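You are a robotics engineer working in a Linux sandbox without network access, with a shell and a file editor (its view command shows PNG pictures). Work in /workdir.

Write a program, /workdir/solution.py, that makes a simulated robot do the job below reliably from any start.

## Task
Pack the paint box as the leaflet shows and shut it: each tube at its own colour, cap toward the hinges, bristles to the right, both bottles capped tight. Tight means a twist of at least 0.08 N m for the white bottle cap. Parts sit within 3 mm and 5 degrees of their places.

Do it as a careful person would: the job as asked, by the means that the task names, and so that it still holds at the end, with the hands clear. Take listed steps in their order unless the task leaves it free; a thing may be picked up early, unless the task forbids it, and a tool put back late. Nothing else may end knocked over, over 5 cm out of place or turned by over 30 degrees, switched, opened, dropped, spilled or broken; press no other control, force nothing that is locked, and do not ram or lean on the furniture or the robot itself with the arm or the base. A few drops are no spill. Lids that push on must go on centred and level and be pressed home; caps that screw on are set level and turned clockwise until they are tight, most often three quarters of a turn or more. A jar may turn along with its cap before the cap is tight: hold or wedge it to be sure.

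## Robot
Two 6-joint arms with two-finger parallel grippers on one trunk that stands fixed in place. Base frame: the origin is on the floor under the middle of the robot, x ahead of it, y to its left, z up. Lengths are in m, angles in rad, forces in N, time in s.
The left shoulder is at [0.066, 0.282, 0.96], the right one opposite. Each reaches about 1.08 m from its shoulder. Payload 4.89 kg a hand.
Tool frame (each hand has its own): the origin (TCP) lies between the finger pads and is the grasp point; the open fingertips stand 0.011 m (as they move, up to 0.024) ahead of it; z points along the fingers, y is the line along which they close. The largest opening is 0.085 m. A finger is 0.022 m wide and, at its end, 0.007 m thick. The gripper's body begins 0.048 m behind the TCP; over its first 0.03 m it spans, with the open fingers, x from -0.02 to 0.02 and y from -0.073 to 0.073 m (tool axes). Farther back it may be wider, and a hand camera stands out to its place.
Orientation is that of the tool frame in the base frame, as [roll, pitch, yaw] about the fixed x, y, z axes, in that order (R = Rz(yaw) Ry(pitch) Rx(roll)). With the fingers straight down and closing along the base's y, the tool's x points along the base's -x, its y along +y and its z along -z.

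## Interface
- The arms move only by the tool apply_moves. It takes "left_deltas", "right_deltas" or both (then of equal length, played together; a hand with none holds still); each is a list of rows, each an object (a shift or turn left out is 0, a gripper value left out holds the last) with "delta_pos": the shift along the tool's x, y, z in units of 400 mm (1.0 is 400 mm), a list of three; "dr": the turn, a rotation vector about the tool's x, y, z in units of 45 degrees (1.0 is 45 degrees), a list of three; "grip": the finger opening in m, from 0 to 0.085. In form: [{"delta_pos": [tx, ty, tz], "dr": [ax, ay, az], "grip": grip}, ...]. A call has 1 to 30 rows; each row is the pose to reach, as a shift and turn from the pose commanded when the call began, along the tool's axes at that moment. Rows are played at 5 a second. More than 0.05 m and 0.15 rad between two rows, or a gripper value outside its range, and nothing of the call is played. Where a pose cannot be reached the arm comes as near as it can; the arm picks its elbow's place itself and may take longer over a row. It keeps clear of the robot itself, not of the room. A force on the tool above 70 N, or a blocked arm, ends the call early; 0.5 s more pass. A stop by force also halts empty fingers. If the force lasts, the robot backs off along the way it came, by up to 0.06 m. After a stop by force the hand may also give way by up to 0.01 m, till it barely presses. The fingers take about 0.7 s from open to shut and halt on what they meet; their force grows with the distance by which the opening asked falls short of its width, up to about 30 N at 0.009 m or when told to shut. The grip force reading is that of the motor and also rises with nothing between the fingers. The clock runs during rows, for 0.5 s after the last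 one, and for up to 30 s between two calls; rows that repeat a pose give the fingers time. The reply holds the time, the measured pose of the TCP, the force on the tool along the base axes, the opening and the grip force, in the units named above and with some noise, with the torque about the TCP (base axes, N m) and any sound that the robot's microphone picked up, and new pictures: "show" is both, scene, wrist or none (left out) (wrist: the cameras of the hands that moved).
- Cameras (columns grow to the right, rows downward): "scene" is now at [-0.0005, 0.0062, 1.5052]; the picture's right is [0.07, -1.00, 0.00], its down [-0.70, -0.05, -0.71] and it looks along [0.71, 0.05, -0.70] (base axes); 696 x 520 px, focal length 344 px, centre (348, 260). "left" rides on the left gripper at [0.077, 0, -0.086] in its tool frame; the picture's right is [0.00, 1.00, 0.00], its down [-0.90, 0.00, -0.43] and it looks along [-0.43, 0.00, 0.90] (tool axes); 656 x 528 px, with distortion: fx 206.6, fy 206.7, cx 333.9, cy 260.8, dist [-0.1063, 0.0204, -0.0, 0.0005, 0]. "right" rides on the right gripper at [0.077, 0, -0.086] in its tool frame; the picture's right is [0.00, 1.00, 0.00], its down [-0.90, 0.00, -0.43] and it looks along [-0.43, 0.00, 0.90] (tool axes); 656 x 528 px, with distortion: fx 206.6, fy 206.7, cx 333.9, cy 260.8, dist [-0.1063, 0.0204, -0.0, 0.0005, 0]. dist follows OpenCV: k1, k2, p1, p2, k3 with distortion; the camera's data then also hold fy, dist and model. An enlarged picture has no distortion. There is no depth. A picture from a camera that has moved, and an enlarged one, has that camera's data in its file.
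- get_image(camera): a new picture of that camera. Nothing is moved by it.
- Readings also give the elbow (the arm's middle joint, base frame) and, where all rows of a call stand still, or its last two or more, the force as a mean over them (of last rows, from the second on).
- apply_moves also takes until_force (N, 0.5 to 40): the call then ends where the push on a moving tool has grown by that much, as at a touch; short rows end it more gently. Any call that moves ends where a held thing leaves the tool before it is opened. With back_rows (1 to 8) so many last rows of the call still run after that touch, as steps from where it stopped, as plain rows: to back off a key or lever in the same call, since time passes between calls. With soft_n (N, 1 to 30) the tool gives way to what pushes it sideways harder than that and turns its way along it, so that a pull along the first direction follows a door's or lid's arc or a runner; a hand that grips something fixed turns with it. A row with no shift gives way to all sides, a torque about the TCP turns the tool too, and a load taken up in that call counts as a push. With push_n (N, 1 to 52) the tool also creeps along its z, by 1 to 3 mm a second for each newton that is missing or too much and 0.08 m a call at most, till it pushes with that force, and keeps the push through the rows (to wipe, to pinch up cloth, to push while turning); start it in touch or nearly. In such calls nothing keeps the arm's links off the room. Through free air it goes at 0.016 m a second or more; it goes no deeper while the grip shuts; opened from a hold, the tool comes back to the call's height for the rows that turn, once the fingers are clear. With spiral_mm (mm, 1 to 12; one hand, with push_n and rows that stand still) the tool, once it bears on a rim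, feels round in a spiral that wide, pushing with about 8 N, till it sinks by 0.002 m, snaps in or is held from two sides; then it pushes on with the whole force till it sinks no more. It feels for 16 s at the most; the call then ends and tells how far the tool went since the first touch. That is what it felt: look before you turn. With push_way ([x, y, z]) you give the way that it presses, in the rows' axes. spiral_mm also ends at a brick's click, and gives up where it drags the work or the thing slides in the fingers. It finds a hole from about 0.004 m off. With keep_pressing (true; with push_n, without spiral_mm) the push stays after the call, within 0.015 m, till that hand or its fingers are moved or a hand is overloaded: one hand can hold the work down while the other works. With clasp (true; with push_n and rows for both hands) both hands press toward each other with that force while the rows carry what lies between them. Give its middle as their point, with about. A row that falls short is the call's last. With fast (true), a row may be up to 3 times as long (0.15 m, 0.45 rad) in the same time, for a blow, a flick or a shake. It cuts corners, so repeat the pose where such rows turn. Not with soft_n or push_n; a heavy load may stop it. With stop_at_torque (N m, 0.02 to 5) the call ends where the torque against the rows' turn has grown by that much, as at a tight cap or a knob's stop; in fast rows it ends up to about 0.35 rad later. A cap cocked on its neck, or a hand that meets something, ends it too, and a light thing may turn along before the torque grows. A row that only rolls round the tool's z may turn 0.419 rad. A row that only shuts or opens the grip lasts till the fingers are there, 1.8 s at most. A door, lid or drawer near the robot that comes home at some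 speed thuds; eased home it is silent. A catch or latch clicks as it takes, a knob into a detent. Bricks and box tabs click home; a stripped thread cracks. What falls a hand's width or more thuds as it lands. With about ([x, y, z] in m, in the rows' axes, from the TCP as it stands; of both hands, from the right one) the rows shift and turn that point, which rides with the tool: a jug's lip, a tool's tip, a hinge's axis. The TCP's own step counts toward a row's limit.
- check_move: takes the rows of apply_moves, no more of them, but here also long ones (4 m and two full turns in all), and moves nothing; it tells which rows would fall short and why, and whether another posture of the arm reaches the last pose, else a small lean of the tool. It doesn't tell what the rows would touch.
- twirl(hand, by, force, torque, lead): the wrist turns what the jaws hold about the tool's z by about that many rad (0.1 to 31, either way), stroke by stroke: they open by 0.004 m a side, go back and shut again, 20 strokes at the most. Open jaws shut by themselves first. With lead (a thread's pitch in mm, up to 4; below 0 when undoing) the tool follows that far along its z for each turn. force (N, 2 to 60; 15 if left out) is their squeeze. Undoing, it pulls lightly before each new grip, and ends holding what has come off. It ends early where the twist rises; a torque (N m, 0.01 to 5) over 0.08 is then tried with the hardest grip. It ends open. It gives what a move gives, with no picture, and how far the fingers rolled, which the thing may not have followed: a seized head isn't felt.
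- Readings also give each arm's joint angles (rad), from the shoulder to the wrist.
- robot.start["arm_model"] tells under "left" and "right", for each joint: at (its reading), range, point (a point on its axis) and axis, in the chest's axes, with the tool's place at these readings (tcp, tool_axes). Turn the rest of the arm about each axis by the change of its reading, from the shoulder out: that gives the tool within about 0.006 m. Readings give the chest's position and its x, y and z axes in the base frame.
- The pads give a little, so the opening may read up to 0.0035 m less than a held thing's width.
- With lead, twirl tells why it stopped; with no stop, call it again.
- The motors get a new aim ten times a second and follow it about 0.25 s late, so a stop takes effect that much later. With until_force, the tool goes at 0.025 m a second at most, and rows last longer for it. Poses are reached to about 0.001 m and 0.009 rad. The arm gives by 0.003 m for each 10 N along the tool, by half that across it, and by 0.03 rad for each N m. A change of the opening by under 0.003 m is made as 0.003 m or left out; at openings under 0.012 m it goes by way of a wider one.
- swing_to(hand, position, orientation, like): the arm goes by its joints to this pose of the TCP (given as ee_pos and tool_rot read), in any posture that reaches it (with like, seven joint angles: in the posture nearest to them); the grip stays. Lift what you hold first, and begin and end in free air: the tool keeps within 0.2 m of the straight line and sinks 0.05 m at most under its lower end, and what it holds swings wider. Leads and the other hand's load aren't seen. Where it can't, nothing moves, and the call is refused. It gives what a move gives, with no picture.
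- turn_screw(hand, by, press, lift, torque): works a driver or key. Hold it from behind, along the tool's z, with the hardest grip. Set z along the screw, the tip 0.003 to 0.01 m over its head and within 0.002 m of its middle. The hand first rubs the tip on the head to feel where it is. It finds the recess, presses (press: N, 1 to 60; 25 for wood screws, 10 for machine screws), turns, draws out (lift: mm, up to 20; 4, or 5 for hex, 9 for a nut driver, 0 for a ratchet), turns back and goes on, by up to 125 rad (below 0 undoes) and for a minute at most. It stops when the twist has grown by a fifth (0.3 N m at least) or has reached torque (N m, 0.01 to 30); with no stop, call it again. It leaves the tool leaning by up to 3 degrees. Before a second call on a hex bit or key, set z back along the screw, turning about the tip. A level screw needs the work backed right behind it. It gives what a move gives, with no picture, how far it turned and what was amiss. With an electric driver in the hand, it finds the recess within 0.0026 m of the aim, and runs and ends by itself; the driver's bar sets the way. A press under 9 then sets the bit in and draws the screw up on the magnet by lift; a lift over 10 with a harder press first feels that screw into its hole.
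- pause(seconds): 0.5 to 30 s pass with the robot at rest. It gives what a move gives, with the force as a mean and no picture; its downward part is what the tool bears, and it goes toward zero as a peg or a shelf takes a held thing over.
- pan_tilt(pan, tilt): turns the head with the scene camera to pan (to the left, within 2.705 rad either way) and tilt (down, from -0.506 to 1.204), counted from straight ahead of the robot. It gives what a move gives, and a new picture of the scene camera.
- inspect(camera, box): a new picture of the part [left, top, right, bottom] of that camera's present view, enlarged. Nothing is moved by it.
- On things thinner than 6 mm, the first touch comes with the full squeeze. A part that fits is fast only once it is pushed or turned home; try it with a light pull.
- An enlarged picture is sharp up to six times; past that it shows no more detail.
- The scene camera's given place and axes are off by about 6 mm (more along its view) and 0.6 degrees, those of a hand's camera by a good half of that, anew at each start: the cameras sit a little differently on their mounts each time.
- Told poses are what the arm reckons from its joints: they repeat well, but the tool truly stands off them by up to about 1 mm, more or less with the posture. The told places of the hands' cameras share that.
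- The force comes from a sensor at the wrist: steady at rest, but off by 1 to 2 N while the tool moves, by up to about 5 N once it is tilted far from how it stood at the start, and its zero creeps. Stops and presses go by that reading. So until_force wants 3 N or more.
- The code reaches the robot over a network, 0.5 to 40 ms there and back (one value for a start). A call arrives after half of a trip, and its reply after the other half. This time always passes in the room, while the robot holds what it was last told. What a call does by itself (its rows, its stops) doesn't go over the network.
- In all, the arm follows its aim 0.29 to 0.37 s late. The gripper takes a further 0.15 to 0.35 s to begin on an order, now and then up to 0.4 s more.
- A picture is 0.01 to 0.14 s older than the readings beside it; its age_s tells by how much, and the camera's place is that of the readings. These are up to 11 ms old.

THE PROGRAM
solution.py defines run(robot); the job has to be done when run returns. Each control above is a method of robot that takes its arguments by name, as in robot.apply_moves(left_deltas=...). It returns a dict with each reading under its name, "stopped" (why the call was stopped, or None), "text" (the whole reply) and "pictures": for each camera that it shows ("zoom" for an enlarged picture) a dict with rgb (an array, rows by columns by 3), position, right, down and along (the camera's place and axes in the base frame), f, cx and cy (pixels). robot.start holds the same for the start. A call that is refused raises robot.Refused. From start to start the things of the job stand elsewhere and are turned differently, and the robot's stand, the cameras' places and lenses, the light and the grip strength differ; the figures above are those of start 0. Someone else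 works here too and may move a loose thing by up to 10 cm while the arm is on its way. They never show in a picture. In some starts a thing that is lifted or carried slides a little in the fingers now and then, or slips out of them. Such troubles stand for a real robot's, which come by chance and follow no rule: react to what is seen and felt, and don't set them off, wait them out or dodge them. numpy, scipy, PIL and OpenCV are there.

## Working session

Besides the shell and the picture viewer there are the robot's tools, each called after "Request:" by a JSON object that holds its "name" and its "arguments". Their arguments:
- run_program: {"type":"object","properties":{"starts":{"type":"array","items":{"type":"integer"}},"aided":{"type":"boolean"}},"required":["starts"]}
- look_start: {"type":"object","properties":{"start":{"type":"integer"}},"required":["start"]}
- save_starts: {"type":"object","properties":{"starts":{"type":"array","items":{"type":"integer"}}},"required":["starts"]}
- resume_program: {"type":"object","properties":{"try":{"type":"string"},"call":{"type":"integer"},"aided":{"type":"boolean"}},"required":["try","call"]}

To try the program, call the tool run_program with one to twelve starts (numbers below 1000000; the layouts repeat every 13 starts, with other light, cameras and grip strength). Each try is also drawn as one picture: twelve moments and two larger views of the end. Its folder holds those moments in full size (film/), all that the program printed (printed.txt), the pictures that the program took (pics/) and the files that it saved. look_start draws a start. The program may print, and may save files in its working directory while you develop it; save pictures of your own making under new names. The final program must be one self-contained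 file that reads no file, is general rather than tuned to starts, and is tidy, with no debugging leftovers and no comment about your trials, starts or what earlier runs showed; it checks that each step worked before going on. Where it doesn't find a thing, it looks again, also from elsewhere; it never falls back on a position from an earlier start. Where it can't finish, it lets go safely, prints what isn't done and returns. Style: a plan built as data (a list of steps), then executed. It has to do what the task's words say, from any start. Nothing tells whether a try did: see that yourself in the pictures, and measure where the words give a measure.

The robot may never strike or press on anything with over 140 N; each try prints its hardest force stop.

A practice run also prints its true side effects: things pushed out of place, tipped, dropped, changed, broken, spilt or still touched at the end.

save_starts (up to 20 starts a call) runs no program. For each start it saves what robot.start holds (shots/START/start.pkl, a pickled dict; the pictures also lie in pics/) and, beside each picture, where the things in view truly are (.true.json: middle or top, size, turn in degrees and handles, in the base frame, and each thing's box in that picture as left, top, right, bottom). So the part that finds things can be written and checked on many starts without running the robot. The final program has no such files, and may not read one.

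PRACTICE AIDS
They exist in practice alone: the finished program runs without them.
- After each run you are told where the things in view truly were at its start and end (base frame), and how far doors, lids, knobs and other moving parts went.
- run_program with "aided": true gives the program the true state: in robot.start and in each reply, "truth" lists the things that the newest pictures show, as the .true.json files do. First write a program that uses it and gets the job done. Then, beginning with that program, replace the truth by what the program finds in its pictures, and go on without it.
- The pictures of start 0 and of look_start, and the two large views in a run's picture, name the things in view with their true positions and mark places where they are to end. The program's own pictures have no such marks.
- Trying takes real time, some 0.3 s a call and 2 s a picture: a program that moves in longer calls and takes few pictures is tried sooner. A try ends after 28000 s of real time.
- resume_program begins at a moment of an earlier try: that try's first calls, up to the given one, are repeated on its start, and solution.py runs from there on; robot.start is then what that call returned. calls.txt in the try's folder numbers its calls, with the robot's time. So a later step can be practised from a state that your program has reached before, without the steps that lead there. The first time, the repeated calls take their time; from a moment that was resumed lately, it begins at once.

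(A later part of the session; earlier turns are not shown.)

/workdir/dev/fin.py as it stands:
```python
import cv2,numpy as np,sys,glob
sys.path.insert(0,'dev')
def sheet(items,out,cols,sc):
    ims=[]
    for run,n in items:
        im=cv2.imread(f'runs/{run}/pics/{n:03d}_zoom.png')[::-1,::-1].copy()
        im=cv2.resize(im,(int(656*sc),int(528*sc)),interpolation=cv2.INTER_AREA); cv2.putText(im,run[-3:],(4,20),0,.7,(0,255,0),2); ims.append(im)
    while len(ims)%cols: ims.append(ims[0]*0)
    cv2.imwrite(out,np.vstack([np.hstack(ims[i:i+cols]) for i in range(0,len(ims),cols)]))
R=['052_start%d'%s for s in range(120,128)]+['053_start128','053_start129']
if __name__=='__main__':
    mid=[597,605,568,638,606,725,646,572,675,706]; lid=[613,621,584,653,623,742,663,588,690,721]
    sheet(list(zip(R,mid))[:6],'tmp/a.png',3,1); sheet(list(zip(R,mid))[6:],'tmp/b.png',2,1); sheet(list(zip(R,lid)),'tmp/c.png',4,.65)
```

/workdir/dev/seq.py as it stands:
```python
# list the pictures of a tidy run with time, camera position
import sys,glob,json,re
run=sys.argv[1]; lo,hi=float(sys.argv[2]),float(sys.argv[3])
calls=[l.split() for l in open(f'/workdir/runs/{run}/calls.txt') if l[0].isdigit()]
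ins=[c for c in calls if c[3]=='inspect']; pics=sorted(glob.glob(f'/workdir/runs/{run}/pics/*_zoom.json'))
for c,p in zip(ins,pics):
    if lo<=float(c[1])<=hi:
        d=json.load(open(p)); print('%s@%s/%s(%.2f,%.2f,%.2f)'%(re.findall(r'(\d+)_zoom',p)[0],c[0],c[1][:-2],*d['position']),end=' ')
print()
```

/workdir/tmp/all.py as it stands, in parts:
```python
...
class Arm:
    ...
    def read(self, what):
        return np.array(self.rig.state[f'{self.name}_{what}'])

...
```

```bash
cd /workdir && cat dev/ends.py | head -80; echo ------; tail -30 dev/ends_more.py; echo ------; cat dev/t92.py
```

```text
import numpy as np, sys
E = {
120: ((.812,.016,-89),[(.855,.142,-90),(.856,.107,-89),(.857,.071,-89),(.857,.035,-89),(.858,0,-87),(.859,-.038,-89),(.861,-.073,-89),(.862,-.109,-87)],[(.825,.016,-89),(.758,.004,-89),(.759,-.026,None),(.761,-.115,93),(.76,-.069,-87),(.729,.086,-89),(.756,.088,-89)]),
121: ((.829,.117,-92),[(.878,.241,-93),(.878,.206,-92),(.877,.169,-92),(.876,.133,-91),(.873,.096,-94),(.873,.062,-92),(.872,.025,-91),(.87,-.01,-91)],[(.842,.117,88),(.775,.109,-92),(.77,-.01,-1),(.772,.036,90),(.777,.191,-92),(.75,.194,-92),(.803,.191,-92)]),
122: ((.825,.009,-90),[(.871,.135,-91),(.871,.099,-90),(.872,.063,-90),(.871,.028,-90),(.871,-.007,-88),(.872,-.045,-90),(.871,-.081,-90),(.871,-.117,-90)],[(.838,.009,90),(.772,-.001,-90),(.771,-.031,None),(.771,-.074,-89),(.771,-.12,-88),(.797,.082,-90),(.745,.083,-90)]),
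123: ((.825,-.04,-90),[(.871,.085,-91),(.871,.05,-90),(.871,.015,-90),(.871,-.023,-90),(.871,-.058,-90),(.871,-.094,-89),(.871,-.13,-90),(.871,-.166,-90)],[(.838,-.04,90),(.77,-.05,90),(.772,-.079,None),(.771,-.169,-180),(.771,-.123,1),(.797,.034,-90),(.771,.033,-90)]),
124: ((.834,.074,-91),[(.881,.199,-91),(.88,.162,-93),(.88,.127,-91),(.879,.092,-91),(.879,.055,-90),(.88,.019,-90),(.879,-.018,-91),(.879,-.053,-91)],[(.846,.075,-91),(.78,.064,-91),(.778,-.054,1),(.779,-.009,0),(.806,.147,-90),(.78,.148,-90),(.754,.148,-91)]),
125: ((.833,.111,-91),[(.881,.236,-92),(.881,.2,-92),(.88,.164,-91),(.88,.129,-90),(.879,.092,-91),(.879,.056,-90),(.878,.02,-91),(.878,-.016,-91)],[(.846,.111,-91),(.755,.185,-91),(.807,.184,-91),(.78,.184,-91)]),
126: ((.834,.009,-91),[(.883,.133,-93),(.882,.096,-92),(.882,.062,-91),(.881,.025,-91),(.88,-.009,-90),(.88,-.047,-91),(.878,-.082,-91),(.878,-.118,-90)],[(.847,.009,89),(.78,0,-91),(.78,-.03,None),(.778,-.073,-90),(.777,-.119,90),(.807,.082,-91),(.781,.083,-91)]),
127: ((.795,-.066,-95),[(.85,.056,-96),(.848,.02,-96),(.845,-.016,-94),(.842,-.051,-95),(.84,-.087,-95),(.836,-.123,-95),(.834,-.16,-95),(.831,-.195,-93)],[(.808,-.066,-95),(.74,-.071,-95),(.737,-.1,None),(.731,-.19,-94),(.734,-.144,-3),(.721,.014,-95),(.772,.009,-95)]),
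}
try: exec(open('dev/ends_more.py').read())
except FileNotFoundError: pass
OTH=[('bar',0,13.2,180),('div',10.55,-54,180),('dip',40.4,-54,0),('bot',83.7,-54,90),('bot',129.5,-54,90)]+[('bru',-74,y,360) for y in (-28,-54,-80)]
for s,(box,tubes,rest) in E.items():
    if len(sys.argv)>1 and s<int(sys.argv[1]): continue
    def errs(dy):
        a=np.radians(box[2]+dy); R=np.array([[np.cos(a),np.sin(a)],[-np.sin(a),np.cos(a)]]); out=[]
        for k,t in enumerate(tubes):
            p=R@(np.array(t[:2])-box[:2])*1000; out.append(('t%d'%k,np.hypot(*(p-(-126.9+36.25*k,46.3))),abs(t[2]-box[2])))
        for t in rest:
            p=R@(np.array(t[:2])-box[:2])*1000; n,x,y,m=min(OTH,key=lambda o:np.hypot(*(p-o[1:3])))
            out.append((n,np.hypot(*(p-(x,y))),0 if t[2] is None else abs((t[2]-box[2]+m/2)%m-m/2)))
        return out
    o=errs(0); w=max(o,key=lambda e:e[1]); v=max(o,key=lambda e:e[2])
    print(s,'listed',len(o),'worst place %s %.1f mm'%w[:2],'worst turn %s %d deg'%(v[0],v[2]))
------
E[128]=((.839,.025,-92),[(.889,.149,-93),(.888,.113,-92),(.887,.078,-93),(.886,.042,-92),(.885,.005,-92),(.883,-.03,-92),(.883,-.067,-92),(.881,-.102,-90)],[(.852,.025,-92),(.788,.099,-91),(.814,.099,-92),(.762,.102,-92)])
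E[129]=((.833,.014,-90),[(.878,.14,-91),(.878,.104,-90),(.879,.068,-90),(.878,.032,-89),(.879,-.003,-89),(.88,-.04,-90),(.88,-.076,-90),(.88,-.112,-89)],[(.846,.014,-90),(.779,-.027,None),(.804,.088,-90),(.778,.087,-89),(.753,.087,-90)])
E[130]=((.828,.086,-93),[(.88,.209,-94),(.879,.173,-92),(.877,.137,-93)],[(.841,.086,87),(.774,.079,-93),(.772,.049,None),(.767,-.04,-92),(.77,.006,-92),(.752,.163,-93),(.778,.161,-94),(.804,.16,-93)])
E[132]=((.824,.01,-90),[(.87,.134,-92),(.871,.1,-90),(.871,.064,-90),(.871,.027,-90),(.871,-.008,-90),(.87,-.043,-89),(.871,-.082,-90),(.871,-.116,-89)],[(.838,.011,90),(.77,0,-90),(.77,-.029,None),(.77,-.073,91),(.77,-.119,91),(.771,.083,-90),(.744,.083,-90)])
E[133]=((.813,.014,-88),[(.855,.14,-89),(.857,.106,-88),(.857,.068,-88),(.858,.033,-88),(.86,-.001,-86),(.861,-.04,-88),(.862,-.075,-88),(.863,-.111,-87)],[(.826,.015,-88),(.759,.002,-88),(.761,-.028,None),(.762,-.071,-86),(.757,.085,-89),(.73,.084,-88),(.782,.087,-89)])
E[135]=((.825,.01,-90),[(.87,.135,-91),(.871,.1,-90),(.87,.064,-89),(.87,.027,-92),(.871,-.008,-90),(.871,-.044,-90),(.871,-.081,-91),(.871,-.116,-89)],[(.837,.01,90),(.77,0,-90),(.772,-.03,None),(.771,-.073,-89),(.771,-.119,-88),(.745,.083,-90),(.771,.082,-90)])
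E[137]=((.834,.073,-91),[(.88,.199,-90),(.881,.163,-91),(.881,.127,-91),(.88,.09,-91),(.879,.055,-91),(.879,.018,-91),(.879,-.017,-91),(.879,-.053,-91)],[(.847,.073,-91),(.779,.063,-91),(.779,.034,None),(.779,-.009,1),(.806,.147,-90),(.781,.146,-90),(.754,.148,-91)])
E[138]=((.837,.112,-92),[(.888,.236,-93),(.886,.2,-92),(.885,.164,-92),(.884,.13,-91),(.882,.092,-92),(.882,.057,-92),(.88,.02,-92),(.878,-.014,-90)],[(.85,.112,-92),(.778,-.015,0),(.812,.187,-92),(.786,.186,-92)])
E[140]=((.794,-.065,-95),[(.85,.055,-98),(.848,.021,-95),(.846,-.015,-95),(.842,-.051,-95),(.839,-.087,-95),(.836,-.123,-94),(.833,-.159,-95),(.831,-.195,-94)],[(.807,-.066,-95),(.74,-.071,-95),(.738,-.101,None),(.734,-.144,-93),(.73,-.19,176),(.773,.01,-95),(.721,.015,-95)])
E[142]=((.834,.013,-90),[(.879,.14,-91),(.88,.103,-90),(.879,.068,-90),(.88,.031,-90),(.88,-.005,-90),(.88,-.041,-90),(.881,-.077,-89),(.88,-.113,-90)],[(.847,.013,90),(.78,-.027,None),(.78,.087,-90),(.805,.087,-90),(.754,.087,-90)])
E[143]=((.829,.086,-93),[(.882,.208,-94),(.881,.174,-92),(.877,.137,-94),(.876,.101,-94),(.874,.065,-95),(.872,.029,-94),(.87,-.006,-92),(.867,-.042,-92)],[(.842,.086,87),(.774,.079,-94),(.773,.049,None),(.767,-.039,-92),(.77,.006,-93),(.779,.162,-94),(.752,.163,-94)])
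E[144]=((.822,.012,-91),[(.872,.136,-93),(.871,.101,-92),(.869,.064,-92),(.868,.029,-92),(.868,-.008,-93),(.868,-.043,-90),(.866,-.079,-91),(.865,-.115,-91)],[(.835,.012,-91),(.768,.003,-92),(.768,-.026,None),(.765,-.116,0),(.766,-.07,-90),(.796,.085,-91),(.744,.088,-91)])
------
exec(open('dev/lib.py').read()); exec(open('dev/ends.py').read().split('OTH=')[0])
import re
def zoom(run,n):
    d=json.load(open(f'runs/{run}/pics/{n:03d}_zoom.json')); d['rgb']=cv2.imread(f'runs/{run}/pics/{n:03d}_zoom.png')[...,::-1].copy()
    C=camera_pose(d); return View(d,C,[(finger_screen(85),C@inv(MOUNT))])
for run in sorted(os.path.basename(r) for r in glob.glob('runs/05[2-9]_start*')):
    s=int(run.split('start')[1])
    if s not in E or (len(sys.argv)>1 and str(s) not in sys.argv[1:]): continue
    ns=[int(re.findall(r'(\d+)_zoom',p)[0]) for p in sorted(glob.glob(f'runs/{run}/pics/*_zoom.json'))]
    ns=[n for n in ns[-12:] if abs(json.load(open(f'runs/{run}/pics/{n:03d}_zoom.json'))['position'][2]-.988)<.004][-3:]
    S=Scene(); b=E[s][0]; box=pose((b[0],b[1],MAT_TOP))@turn('z',b[2]*DEG); S.box=box
    seats=[(a[2],a[3]) for a in plan(S) if a[1] is Packer.pack]+[(c,Seat((x,SOCKET_ROW,CAP_TIGHT),0)) for c,x in zip(S.caps,SOCKETS[1:])]
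    views=[zoom(run,n) for n in ns]
    for v in views:   # set each camera right by the box it sees
        v.grey=grey_of(views); w=[v.among([(p.shape,box@q.pose) for p,q in seats]+S.case()[1:])]
        Ts=[]
        for dz in (-12,-8,-4,0,4,7,10,13):
            T=likeliest(w,BOX.shape,shift(z=dz*MM)@box,box,[10*MM,10*MM,0,0,0,2*DEG])
            for r in (3*MM,1.5*MM): T=fit(w,BOX.shape,T,[3*MM]*3+[1*DEG]*3,r)
            Ts.append((support(w,BOX.shape,T),T))
        m,T=max(Ts,key=lambda p:p[0]); print('   box support',np.round([t[0] for t in Ts],2),dv(inv(box)@T))
        v.camera=box@inv(T)@v.camera
    for p,q in seats: p.pose=box@q.pose
    out=[]
    for p,q in seats:
        w=[v.among(S.case()+S.loose(p)) for v in views]; T=S.nearby(w,p,box@q.pose,RESTING); d=inv(box@q.pose)@T
        ang=np.degrees(np.arccos(np.clip(d[2,2] if p.kind.round else d[1,1] if p.kind is TUBE else d[0,0],-1,1)))
        out.append((p.name,np.linalg.norm(d[:3,3])/MM,ang,support(w,p.shape,T)))
    w=sorted(out,key=lambda e:-e[1]); print(s,' | '.join('%s %.1f'%e[:2] for e in w[:3]),' || brushes',[round(float(e[1]),1) for e in out if e[0]=='brush'],'caps',[round(float(e[1]),1) for e in out[-2:]],'worst turn %s %.1f'%max(out,key=lambda e:e[2])[::2],'min support %.2f'%min(e[3] for e in out),flush=True)
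```

```bash
cd /workdir && ls runs | grep -E '^05[78]' && ls runs/058_start134 && for r in runs/05[78]_start*; do echo "== $r"; python dev/seq.py $(basename $r) 0 100000 | tr ' ' '\n' | grep . | tail -22 | tr '\n' ' '; echo; done
```

```text
057_start133
057_start135
057_start137
057_start138
057_start140
057_start142
057_start143
057_start144
058_start134
058_start136
058_start139
058_start141
calls.txt
film
film.png
pics
printed.txt
solution.py
== runs/057_start133
554@505/799(0.76,0.18,0.90) 555@506/799(0.41,0.36,1.10) 563@514/808(0.75,0.18,0.93) 565@516/812(0.75,-0.20,0.94) 567@518/814(0.69,-0.20,0.92) 577@527/826(0.75,0.18,0.93) 578@528/826(0.41,0.36,1.10) 580@530/828(0.75,0.18,0.90) 581@531/829(0.41,0.36,1.10) 589@539/838(0.75,0.18,0.93) 592@542/849(0.82,-0.37,0.91) 594@544/850(0.76,-0.37,0.90) 602@551/861(0.75,0.01,0.92) 603@552/861(0.41,0.36,1.10) 605@554/863(0.75,0.01,0.89) 606@555/863(0.41,0.36,1.10) 614@563/873(0.76,0.01,0.92) 618@567/882(0.77,0.08,0.99) 620@569/884(0.73,0.01,0.99) 622@571/886(0.77,-0.05,0.99) 624@573/893(0.78,0.01,1.07) 638@586/917(0.53,0.00,0.87) 
== runs/057_start135
494@450/700(0.77,0.02,0.89) 495@451/700(0.41,0.36,1.10) 503@459/710(0.77,0.02,0.93) 506@461/714(0.76,-0.36,0.95) 508@463/716(0.70,-0.36,0.91) 515@470/727(0.75,0.02,0.93) 516@471/727(0.41,0.36,1.10) 518@473/729(0.75,0.02,0.89) 519@474/729(0.41,0.36,1.10) 527@482/739(0.74,0.02,0.93) 529@484/746(0.78,-0.37,0.91) 531@486/747(0.72,-0.37,0.90) 541@495/760(0.76,0.01,0.92) 542@496/760(0.41,0.36,1.10) 544@498/762(0.76,0.00,0.89) 545@499/762(0.41,0.36,1.10) 553@507/773(0.77,0.01,0.92) 557@511/782(0.78,0.07,0.99) 559@513/784(0.75,0.01,0.99) 561@515/787(0.78,-0.05,0.99) 564@517/793(0.79,0.01,1.07) 575@528/815(0.54,0.01,0.87) 
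== runs/057_start137
530@484/805(0.79,0.09,0.90) 531@485/805(0.41,-0.46,1.11) 540@493/816(0.78,0.09,0.93) 542@495/819(0.77,-0.28,0.96) 544@497/820(0.71,-0.27,0.93) 553@506/834(0.76,0.10,0.94) 554@507/835(0.41,-0.46,1.11) 556@509/836(0.76,0.10,0.91) 557@510/837(0.41,-0.46,1.11) 565@518/847(0.75,0.10,0.94) 570@522/859(0.75,-0.32,0.92) 572@524/861(0.81,-0.32,0.89) 578@530/871(0.77,0.06,0.91) 579@531/871(0.42,0.36,1.11) 581@533/874(0.77,0.06,0.87) 582@534/874(0.42,0.36,1.11) 590@542/884(0.78,0.06,0.91) 594@546/894(0.79,0.14,0.99) 596@548/896(0.76,0.07,0.99) 598@550/899(0.79,0.01,0.99) 601@552/906(0.80,0.07,1.07) 614@565/930(0.55,0.07,0.87) 
== runs/057_start138
757@707/1265(0.78,0.14,0.94) 758@708/1265(0.41,-0.46,1.11) 760@710/1267(0.78,0.14,0.91) 761@711/1267(0.41,-0.46,1.11) 770@719/1277(0.78,0.14,0.95) 774@723/1290(0.73,-0.29,0.90) 776@725/1291(0.79,-0.29,0.87) 784@733/1306(0.69,0.04,0.99) 786@735/1308(0.66,-0.03,0.99) 788@737/1311(0.69,-0.09,0.99) 791@740/1329(0.68,-0.16,0.94) 793@742/1331(0.74,-0.16,0.92) 802@750/1343(0.76,0.13,0.94) 803@751/1343(0.41,-0.46,1.11) 805@753/1345(0.76,0.13,0.91) 806@754/1345(0.41,-0.46,1.11) 814@762/1355(0.76,0.13,0.94) 816@764/1360(0.79,0.17,0.99) 818@766/1363(0.76,0.11,0.99) 820@768/1365(0.79,0.05,0.99) 822@770/1372(0.80,0.11,1.07) 833@781/1394(0.56,0.12,0.87) 
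== runs/057_start140
548@501/787(0.77,-0.05,0.90) 549@502/787(0.42,0.36,1.11) 557@510/797(0.77,-0.05,0.93) 559@512/800(0.78,-0.43,0.94) 561@514/802(0.72,-0.43,0.92) 569@521/813(0.74,-0.05,0.93) 570@522/813(0.42,0.36,1.11) 572@524/815(0.74,-0.05,0.90) 573@525/815(0.42,0.36,1.11) 581@533/825(0.74,-0.05,0.93) 583@535/832(0.76,-0.45,0.91) 585@537/833(0.71,-0.44,0.90) 594@546/847(0.73,-0.06,0.92) 595@547/847(0.42,0.36,1.11) 597@549/849(0.73,-0.06,0.89) 598@550/849(0.42,0.36,1.11) 607@558/859(0.74,-0.06,0.92) 609@560/864(0.75,-0.00,0.99) 611@562/867(0.72,-0.07,0.99) 613@564/870(0.75,-0.13,0.99) 615@566/876(0.76,-0.06,1.07) 627@577/899(0.52,-0.04,0.87) 
== runs/057_start142
599@554/901(0.79,0.02,0.89) 600@555/902(0.41,0.36,1.11) 608@563/911(0.78,0.03,0.93) 610@565/914(0.73,-0.35,0.95) 612@567/916(0.67,-0.35,0.91) 619@573/926(0.76,0.02,0.93) 620@574/926(0.41,0.36,1.11) 622@576/928(0.76,0.03,0.90) 623@577/928(0.41,0.36,1.11) 631@585/938(0.75,0.03,0.93) 633@587/944(0.75,-0.37,0.93) 635@589/945(0.81,-0.37,0.90) 642@596/956(0.78,0.01,0.92) 643@597/956(0.41,0.36,1.11) 645@599/958(0.77,0.01,0.89) 646@600/958(0.41,0.36,1.11) 654@608/968(0.78,0.01,0.92) 659@612/977(0.79,0.07,0.99) 661@614/980(0.76,0.01,0.99) 663@616/982(0.79,-0.05,0.99) 665@618/989(0.81,0.01,1.07) 678@631/1013(0.55,0.01,0.87) 
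== runs/057_start143
500@455/706(0.78,0.12,0.91) 501@456/706(0.41,-0.46,1.10) 510@464/715(0.77,0.12,0.94) 512@466/719(0.62,-0.27,0.94) 514@468/720(0.68,-0.27,0.92) 521@475/731(0.78,0.10,0.93) 522@476/731(0.41,-0.46,1.10) 524@478/733(0.78,0.10,0.90) 525@479/733(0.41,-0.46,1.10) 533@487/743(0.77,0.10,0.93) 537@490/753(0.69,-0.09,0.92) 539@492/754(0.75,-0.09,0.88) 546@499/765(0.78,0.28,0.91) 547@500/765(0.41,-0.46,1.10) 549@502/767(0.78,0.28,0.88) 550@503/767(0.41,-0.46,1.10) 558@511/777(0.79,0.28,0.91) 560@513/779(0.78,0.15,0.99) 562@515/782(0.75,0.08,0.99) 564@517/784(0.78,0.02,0.99) 566@519/791(0.80,0.09,1.07) 578@530/812(0.55,0.10,0.87) 
== runs/057_start144
667@618/1061(0.72,0.02,0.99) 669@620/1068(0.70,0.15,0.99) 671@622/1071(0.66,0.09,0.99) 673@624/1073(0.70,0.02,0.99) 677@627/1083(0.77,-0.09,0.95) 679@629/1085(0.83,-0.10,0.93) 686@636/1094(0.83,-0.10,0.93) 687@637/1095(0.41,0.36,1.11) 689@639/1097(0.83,-0.10,0.91) 690@640/1097(0.41,0.36,1.11) 698@648/1110(0.83,-0.10,0.93) 702@652/1121(0.70,0.03,0.95) 704@654/1122(0.76,0.02,0.93) 711@661/1132(0.77,0.02,0.93) 712@662/1133(0.41,-0.46,1.11) 714@664/1134(0.77,0.02,0.90) 715@665/1135(0.41,-0.46,1.11) 724@673/1145(0.77,0.02,0.94) 726@675/1154(0.67,0.10,0.96) 728@677/1155(0.67,0.04,0.94) 730@679/1159(0.79,0.01,1.07) 740@689/1180(0.54,0.02,0.87) 
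== runs/058_start134
508@464/766(0.80,0.13,0.90) 509@465/766(0.41,-0.46,1.11) 518@473/777(0.80,0.13,0.93) 520@475/781(0.67,-0.22,0.95) 522@477/782(0.73,-0.23,0.93) 529@484/794(0.78,0.15,0.95) 530@485/794(0.41,-0.46,1.11) 532@487/796(0.78,0.15,0.91) 533@488/796(0.41,-0.46,1.11) 541@496/806(0.78,0.15,0.95) 546@500/820(0.73,-0.28,0.90) 548@502/821(0.79,-0.29,0.87) 555@509/833(0.76,0.09,0.89) 556@510/833(0.41,0.36,1.10) 558@512/835(0.76,0.09,0.85) 559@513/835(0.41,0.36,1.10) 567@521/845(0.77,0.09,0.89) 571@525/855(0.78,0.18,0.99) 573@527/857(0.75,0.12,0.99) 576@529/860(0.78,0.06,0.99) 578@531/867(0.79,0.12,1.07) 590@543/891(0.55,0.13,0.87) 
== runs/058_start136
514@468/755(0.80,0.13,0.90) 515@469/755(0.42,0.36,1.10) 523@477/765(0.80,0.13,0.93) 527@480/772(0.75,-0.41,0.94) 529@482/773(0.69,-0.41,0.92) 538@491/787(0.77,-0.03,0.93) 539@492/787(0.42,0.36,1.10) 541@494/789(0.77,-0.03,0.90) 542@495/789(0.42,0.36,1.10) 550@503/799(0.77,-0.03,0.93) 552@505/805(0.75,-0.42,0.93) 554@507/806(0.81,-0.42,0.90) 562@514/817(0.77,-0.04,0.92) 563@515/817(0.42,0.36,1.10) 565@517/819(0.77,-0.04,0.89) 566@518/820(0.42,0.36,1.10) 574@526/830(0.78,-0.04,0.92) 576@528/835(0.78,0.02,0.99) 578@530/838(0.75,-0.04,0.99) 580@532/840(0.78,-0.10,0.99) 582@534/847(0.79,-0.04,1.07) 596@547/870(0.55,-0.04,0.87) 
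== runs/058_start139
507@462/736(0.79,0.02,0.90) 508@463/736(0.41,0.36,1.10) 516@471/746(0.78,0.02,0.93) 519@473/750(0.80,-0.37,0.93) 521@475/752(0.74,-0.37,0.90) 528@482/763(0.78,0.01,0.92) 529@483/763(0.41,0.36,1.10) 531@485/765(0.78,0.01,0.88) 532@486/765(0.41,0.36,1.10) 540@494/775(0.78,0.01,0.92) 542@496/781(0.74,-0.37,0.93) 544@498/782(0.80,-0.37,0.90) 551@504/794(0.77,0.01,0.93) 552@505/794(0.41,0.36,1.10) 554@507/796(0.77,0.01,0.89) 555@508/796(0.41,0.36,1.10) 563@516/807(0.78,0.01,0.93) 567@520/816(0.79,0.07,0.98) 569@522/819(0.76,0.01,0.98) 571@524/821(0.79,-0.05,0.98) 573@526/828(0.80,0.01,1.06) 585@537/850(0.56,0.01,0.87) 
== runs/058_start141
777@732/1267(0.79,0.04,0.89) 778@733/1267(0.42,0.36,1.11) 786@741/1276(0.78,0.04,0.93) 788@743/1280(0.80,-0.36,0.92) 790@745/1281(0.74,-0.36,0.90) 797@752/1293(0.79,0.02,0.92) 798@753/1293(0.42,0.36,1.11) 800@755/1295(0.79,0.02,0.88) 801@756/1295(0.42,0.36,1.11) 809@764/1304(0.79,0.02,0.92) 812@766/1310(0.74,-0.37,0.92) 814@768/1311(0.80,-0.37,0.89) 820@774/1321(0.77,0.01,0.91) 821@775/1321(0.42,0.36,1.11) 823@777/1323(0.78,0.01,0.87) 824@778/1323(0.42,0.36,1.11) 832@786/1333(0.79,0.01,0.91) 836@790/1342(0.80,0.09,0.99) 838@792/1344(0.77,0.02,0.99) 840@794/1347(0.80,-0.04,0.99) 842@796/1354(0.81,0.03,1.07) 854@808/1377(0.56,0.03,0.87) 
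```

```bash
cd /workdir && for r in runs/05[78]_start*; do echo "== $r"; cat $r/printed.txt | head -20; done; ls runs/058* -d; ls runs/*.* 2>/dev/null | tail
```

```text
== runs/057_start133
the fingers did not close on the dipper
the dipper is not where it was
== runs/057_start135
== runs/057_start137
== runs/057_start138
the right arm was stopped: stopped in row 6 (right hand): the held thing left the tool; the commanded pose is now the measured one
the cap is not where it was
the right arm was stopped: stopped in row 5 (right hand): the held thing left the tool; the commanded pose is now the measured one
the right arm was stopped: stopped in row 7 (right hand): the held thing left the tool; the commanded pose is now the measured one
== runs/057_start140
== runs/057_start142
== runs/057_start143
== runs/057_start144
there is no way to move the umber tube
there is no way to move the umber tube
there is no way to move the umber tube
there is no way to move the umber tube
== runs/058_start134
== runs/058_start136
the right arm was stopped: stopped in row 3 (right hand): the held thing left the tool; the commanded pose is now the measured one
== runs/058_start139
== runs/058_start141
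the keeper bar is not where it was
there is no way to move the keeper bar
the keeper bar is not where it was
the keeper bar is not where it was
runs/058_start134
runs/058_start136
runs/058_start139
runs/058_start141
```

```bash
cd /workdir && cat > dev/fin3.py <<'EOF'
exec(open('dev/fin.py').read().split("if __name__")[0])
A=[('057_start133',620,638),('057_start135',559,575),('057_start137',596,614),('057_start138',818,833),('057_start140',611,627),('057_start142',661,678),('057_start143',562,578),('057_start144',730,740),('058_start134',573,590),('058_start136',578,596),('058_start139',569,585),('058_start141',838,854)]
sheet([(a[0],a[1]) for a in A[:6]],'tmp/v3a.png',3,1)
sheet([(a[0],a[1]) for a in A[6:]],'tmp/v3b.png',3,1)
sheet([(a[0],a[2]) for a in A],'tmp/v3c.png',4,.65)
EOF
python dev/fin3.py; python dev/seq.py 057_start144 900 1200
```

```text
572@525/923(0.68,-0.17,0.98) 574@527/925(0.69,-0.11,0.96) 576@529/929(0.71,-0.35,0.94) 578@531/931(0.65,-0.35,0.91) 584@537/941(0.77,0.03,0.93) 585@538/941(0.41,0.36,1.11) 587@540/943(0.77,0.03,0.90) 588@541/943(0.41,0.36,1.11) 596@549/954(0.76,0.03,0.93) 598@551/958(0.79,-0.35,0.95) 600@553/959(0.73,-0.35,0.91) 610@562/973(0.75,0.03,0.93) 611@563/973(0.41,0.36,1.11) 613@565/975(0.75,0.03,0.89) 614@566/975(0.41,0.36,1.11) 622@574/986(0.74,0.03,0.93) 624@576/992(0.81,-0.37,0.91) 626@578/994(0.75,-0.37,0.90) 634@586/1007(0.76,0.01,0.92) 635@587/1007(0.41,0.36,1.11) 637@589/1009(0.76,0.01,0.89) 638@590/1009(0.41,0.36,1.11) 646@598/1020(0.77,0.01,0.92) 651@602/1029(0.78,0.07,0.99) 653@604/1032(0.74,0.01,0.99) 655@606/1034(0.78,-0.05,0.99) 657@608/1043(0.79,0.08,0.99) 659@610/1045(0.75,0.01,0.99) 661@612/1048(0.79,-0.05,0.99) 663@614/1056(0.72,0.15,0.99) 665@616/1059(0.69,0.09,0.99) 667@618/1061(0.72,0.02,0.99) 669@620/1068(0.70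,0.15,0.99) 671@622/1071(0.66,0.09,0.99) 673@624/1073(0.70,0.02,0.99) 677@627/1083(0.77,-0.09,0.95) 679@629/1085(0.83,-0.10,0.93) 686@636/1094(0.83,-0.10,0.93) 687@637/1095(0.41,0.36,1.11) 689@639/1097(0.83,-0.10,0.91) 690@640/1097(0.41,0.36,1.11) 698@648/1110(0.83,-0.10,0.93) 702@652/1121(0.70,0.03,0.95) 704@654/1122(0.76,0.02,0.93) 711@661/1132(0.77,0.02,0.93) 712@662/1133(0.41,-0.46,1.11) 714@664/1134(0.77,0.02,0.90) 715@665/1135(0.41,-0.46,1.11) 724@673/1145(0.77,0.02,0.94) 726@675/1154(0.67,0.10,0.96) 728@677/1155(0.67,0.04,0.94) 730@679/1159(0.79,0.01,1.07) 740@689/1180(0.54,0.02,0.87) 
```

View /workdir/tmp/v3a.png

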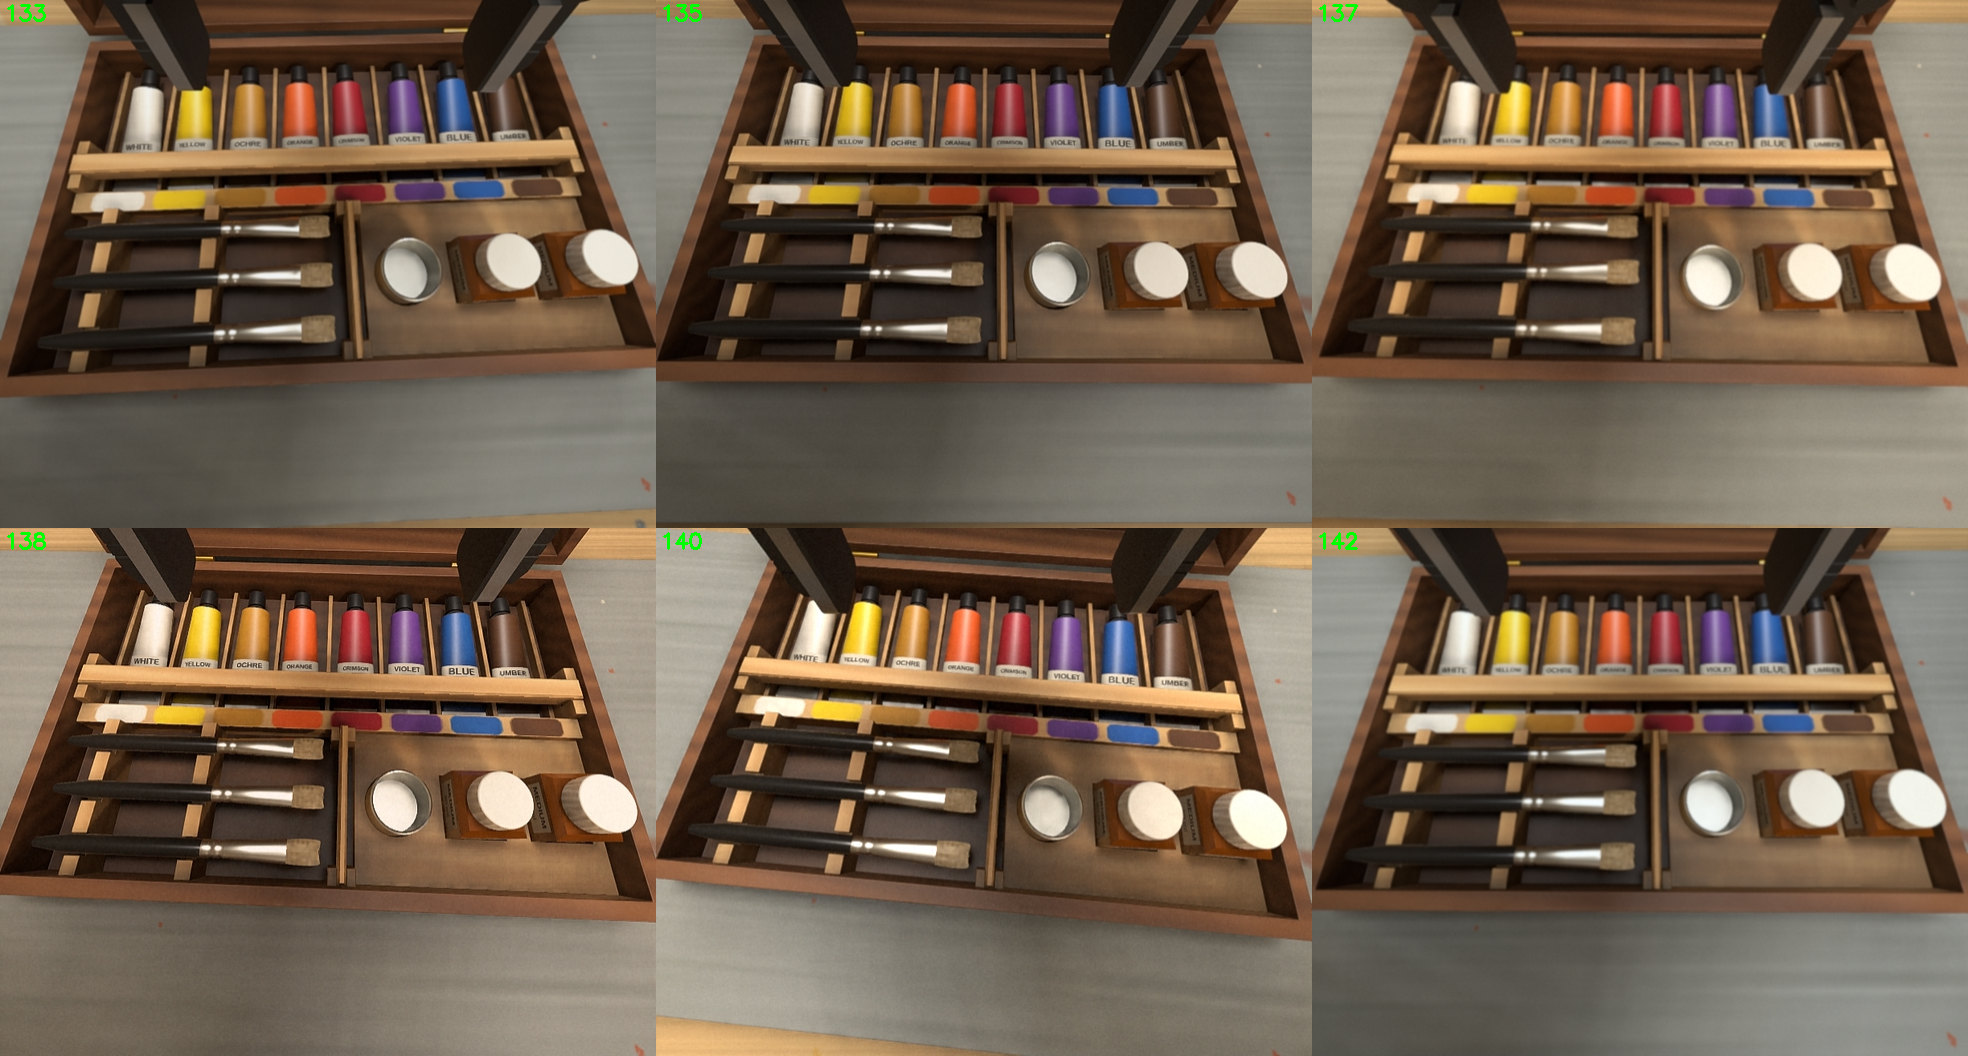

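View /workdir/tmp/v3b.png

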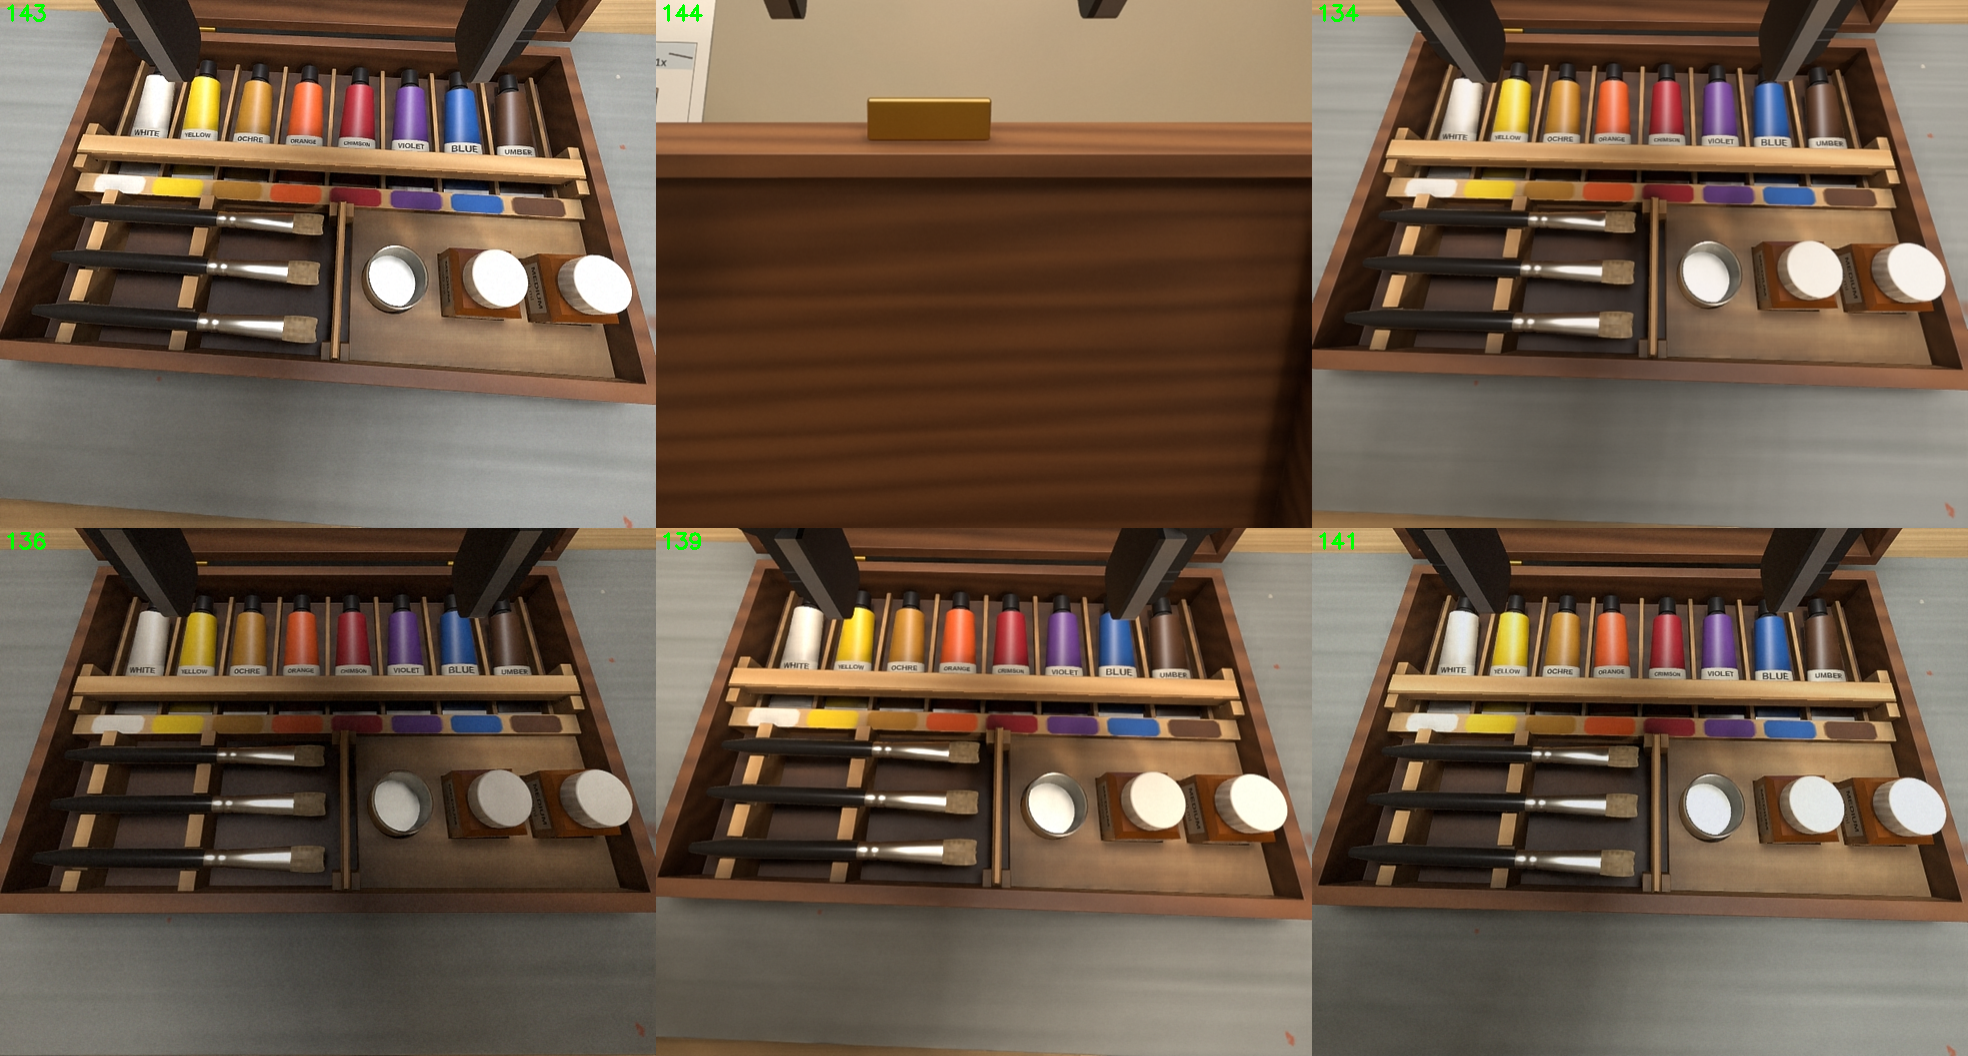

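```bash
cd /workdir && cat > dev/fin4.py <<'EOF'
exec(open('dev/fin.py').read().split("if __name__")[0])
def sheet2(items,out,cols,sc):
    ims=[]
    for run,n in items:
        im=cv2.imread(f'runs/{run}/pics/{n:03d}_zoom.png')[::-1,::-1].copy()
        im=cv2.resize(im,(int(656*sc),int(528*sc)),interpolation=cv2.INTER_AREA); cv2.putText(im,run[-3:]+'/%d'%n,(4,20),0,.7,(0,255,0),2); ims.append(im)
    while len(ims)%cols: ims.append(ims[0]*0)
    cv2.imwrite(out,np.vstack([np.hstack(ims[i:i+cols]) for i in range(0,len(ims),cols)]))
if __name__=='__main__':
    sheet2([('057_start144',n) for n in (653,659,665,671,677,679,686,698,702,711,724,726,728)][:12]+[('057_start144',728)],'tmp/v3d.png',4,.75)
EOF
python dev/fin4.py; sed -n '595,700p' runs/057_start144/calls.txt | cut -c1-110
```

```text
595 1017.1 s apply_moves
596 1018.9 s apply_moves
597 1020.2 s apply_moves
598 1020.2 s inspect
599 1024.3 s apply_moves
600 1026.2 s apply_moves
601 1029.4 s apply_moves
602 1029.4 s inspect
603 1032.0 s apply_moves
604 1032.0 s inspect
605 1034.6 s apply_moves
606 1034.6 s inspect
607 1043.3 s apply_moves
608 1043.3 s inspect
609 1045.9 s apply_moves
610 1045.9 s inspect
611 1048.5 s apply_moves
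612 1048.5 s inspect
613 1056.6 s apply_moves
614 1056.6 s inspect
615 1059.2 s apply_moves
616 1059.2 s inspect
617 1061.8 s apply_moves
618 1061.8 s inspect
619 1068.4 s apply_moves
620 1068.4 s inspect
621 1071.0 s apply_moves
622 1071.0 s inspect
623 1073.6 s apply_moves
624 1073.6 s inspect
625 1080.2 s apply_moves
626 1083.6 s apply_moves
627 1083.6 s inspect
628 1084.9 s apply_moves
629 1085.0 s inspect
630 1087.7 s apply_moves
631 1088.8 s apply_moves
632 1091.0 s apply_moves
633 1092.5 s apply_moves
634 1093.8 s apply_moves
635 1094.9 s apply_moves
636 1094.9 s inspect
637 1095.1 s inspect
638 1097.8 s apply_moves
639 1097.8 s inspect
640 1097.9 s inspect
641 1100.7 s apply_moves
642 1101.8 s apply_moves
643 1102.9 s apply_moves
644 1104.0 s apply_moves
645 1107.5 s apply_moves
646 1109.0 s apply_moves
647 1110.1 s apply_moves
648 1110.1 s inspect
649 1114.6 s apply_moves
650 1116.5 s apply_moves
651 1121.3 s apply_moves
652 1121.3 s inspect
653 1122.6 s apply_moves
654 1122.7 s inspect
655 1125.7 s apply_moves
656 1126.8 s apply_moves
657 1128.9 s apply_moves
658 1130.4 s apply_moves
659 1131.7 s apply_moves
660 1132.8 s apply_moves
661 1132.8 s inspect
662 1133.0 s inspect
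663 1134.8 s apply_moves
664 1134.8 s inspect
665 1135.0 s inspect
666 1136.8 s apply_moves
667 1137.9 s apply_moves
668 1139.0 s apply_moves
669 1140.1 s apply_moves
670 1142.6 s apply_moves
671 1144.2 s apply_moves
672 1145.5 s apply_moves
673 1145.5 s inspect
674 1154.0 s apply_moves
675 1154.0 s inspect
676 1155.4 s apply_moves
677 1155.4 s inspect
678 1159.0 s apply_moves
679 1159.0 s inspect
680 1160.2 s apply_moves
681 1162.1 s apply_moves
682 1164.5 s apply_moves
683 1171.2 s apply_moves
684 1174.9 s apply_moves
685 1176.5 s apply_moves
686 1178.0 s apply_moves
687 1179.3 s apply_moves
688 1180.4 s apply_moves
689 1180.4 s inspect
690 1183.4 s apply_moves
691 1184.9 s apply_moves
```

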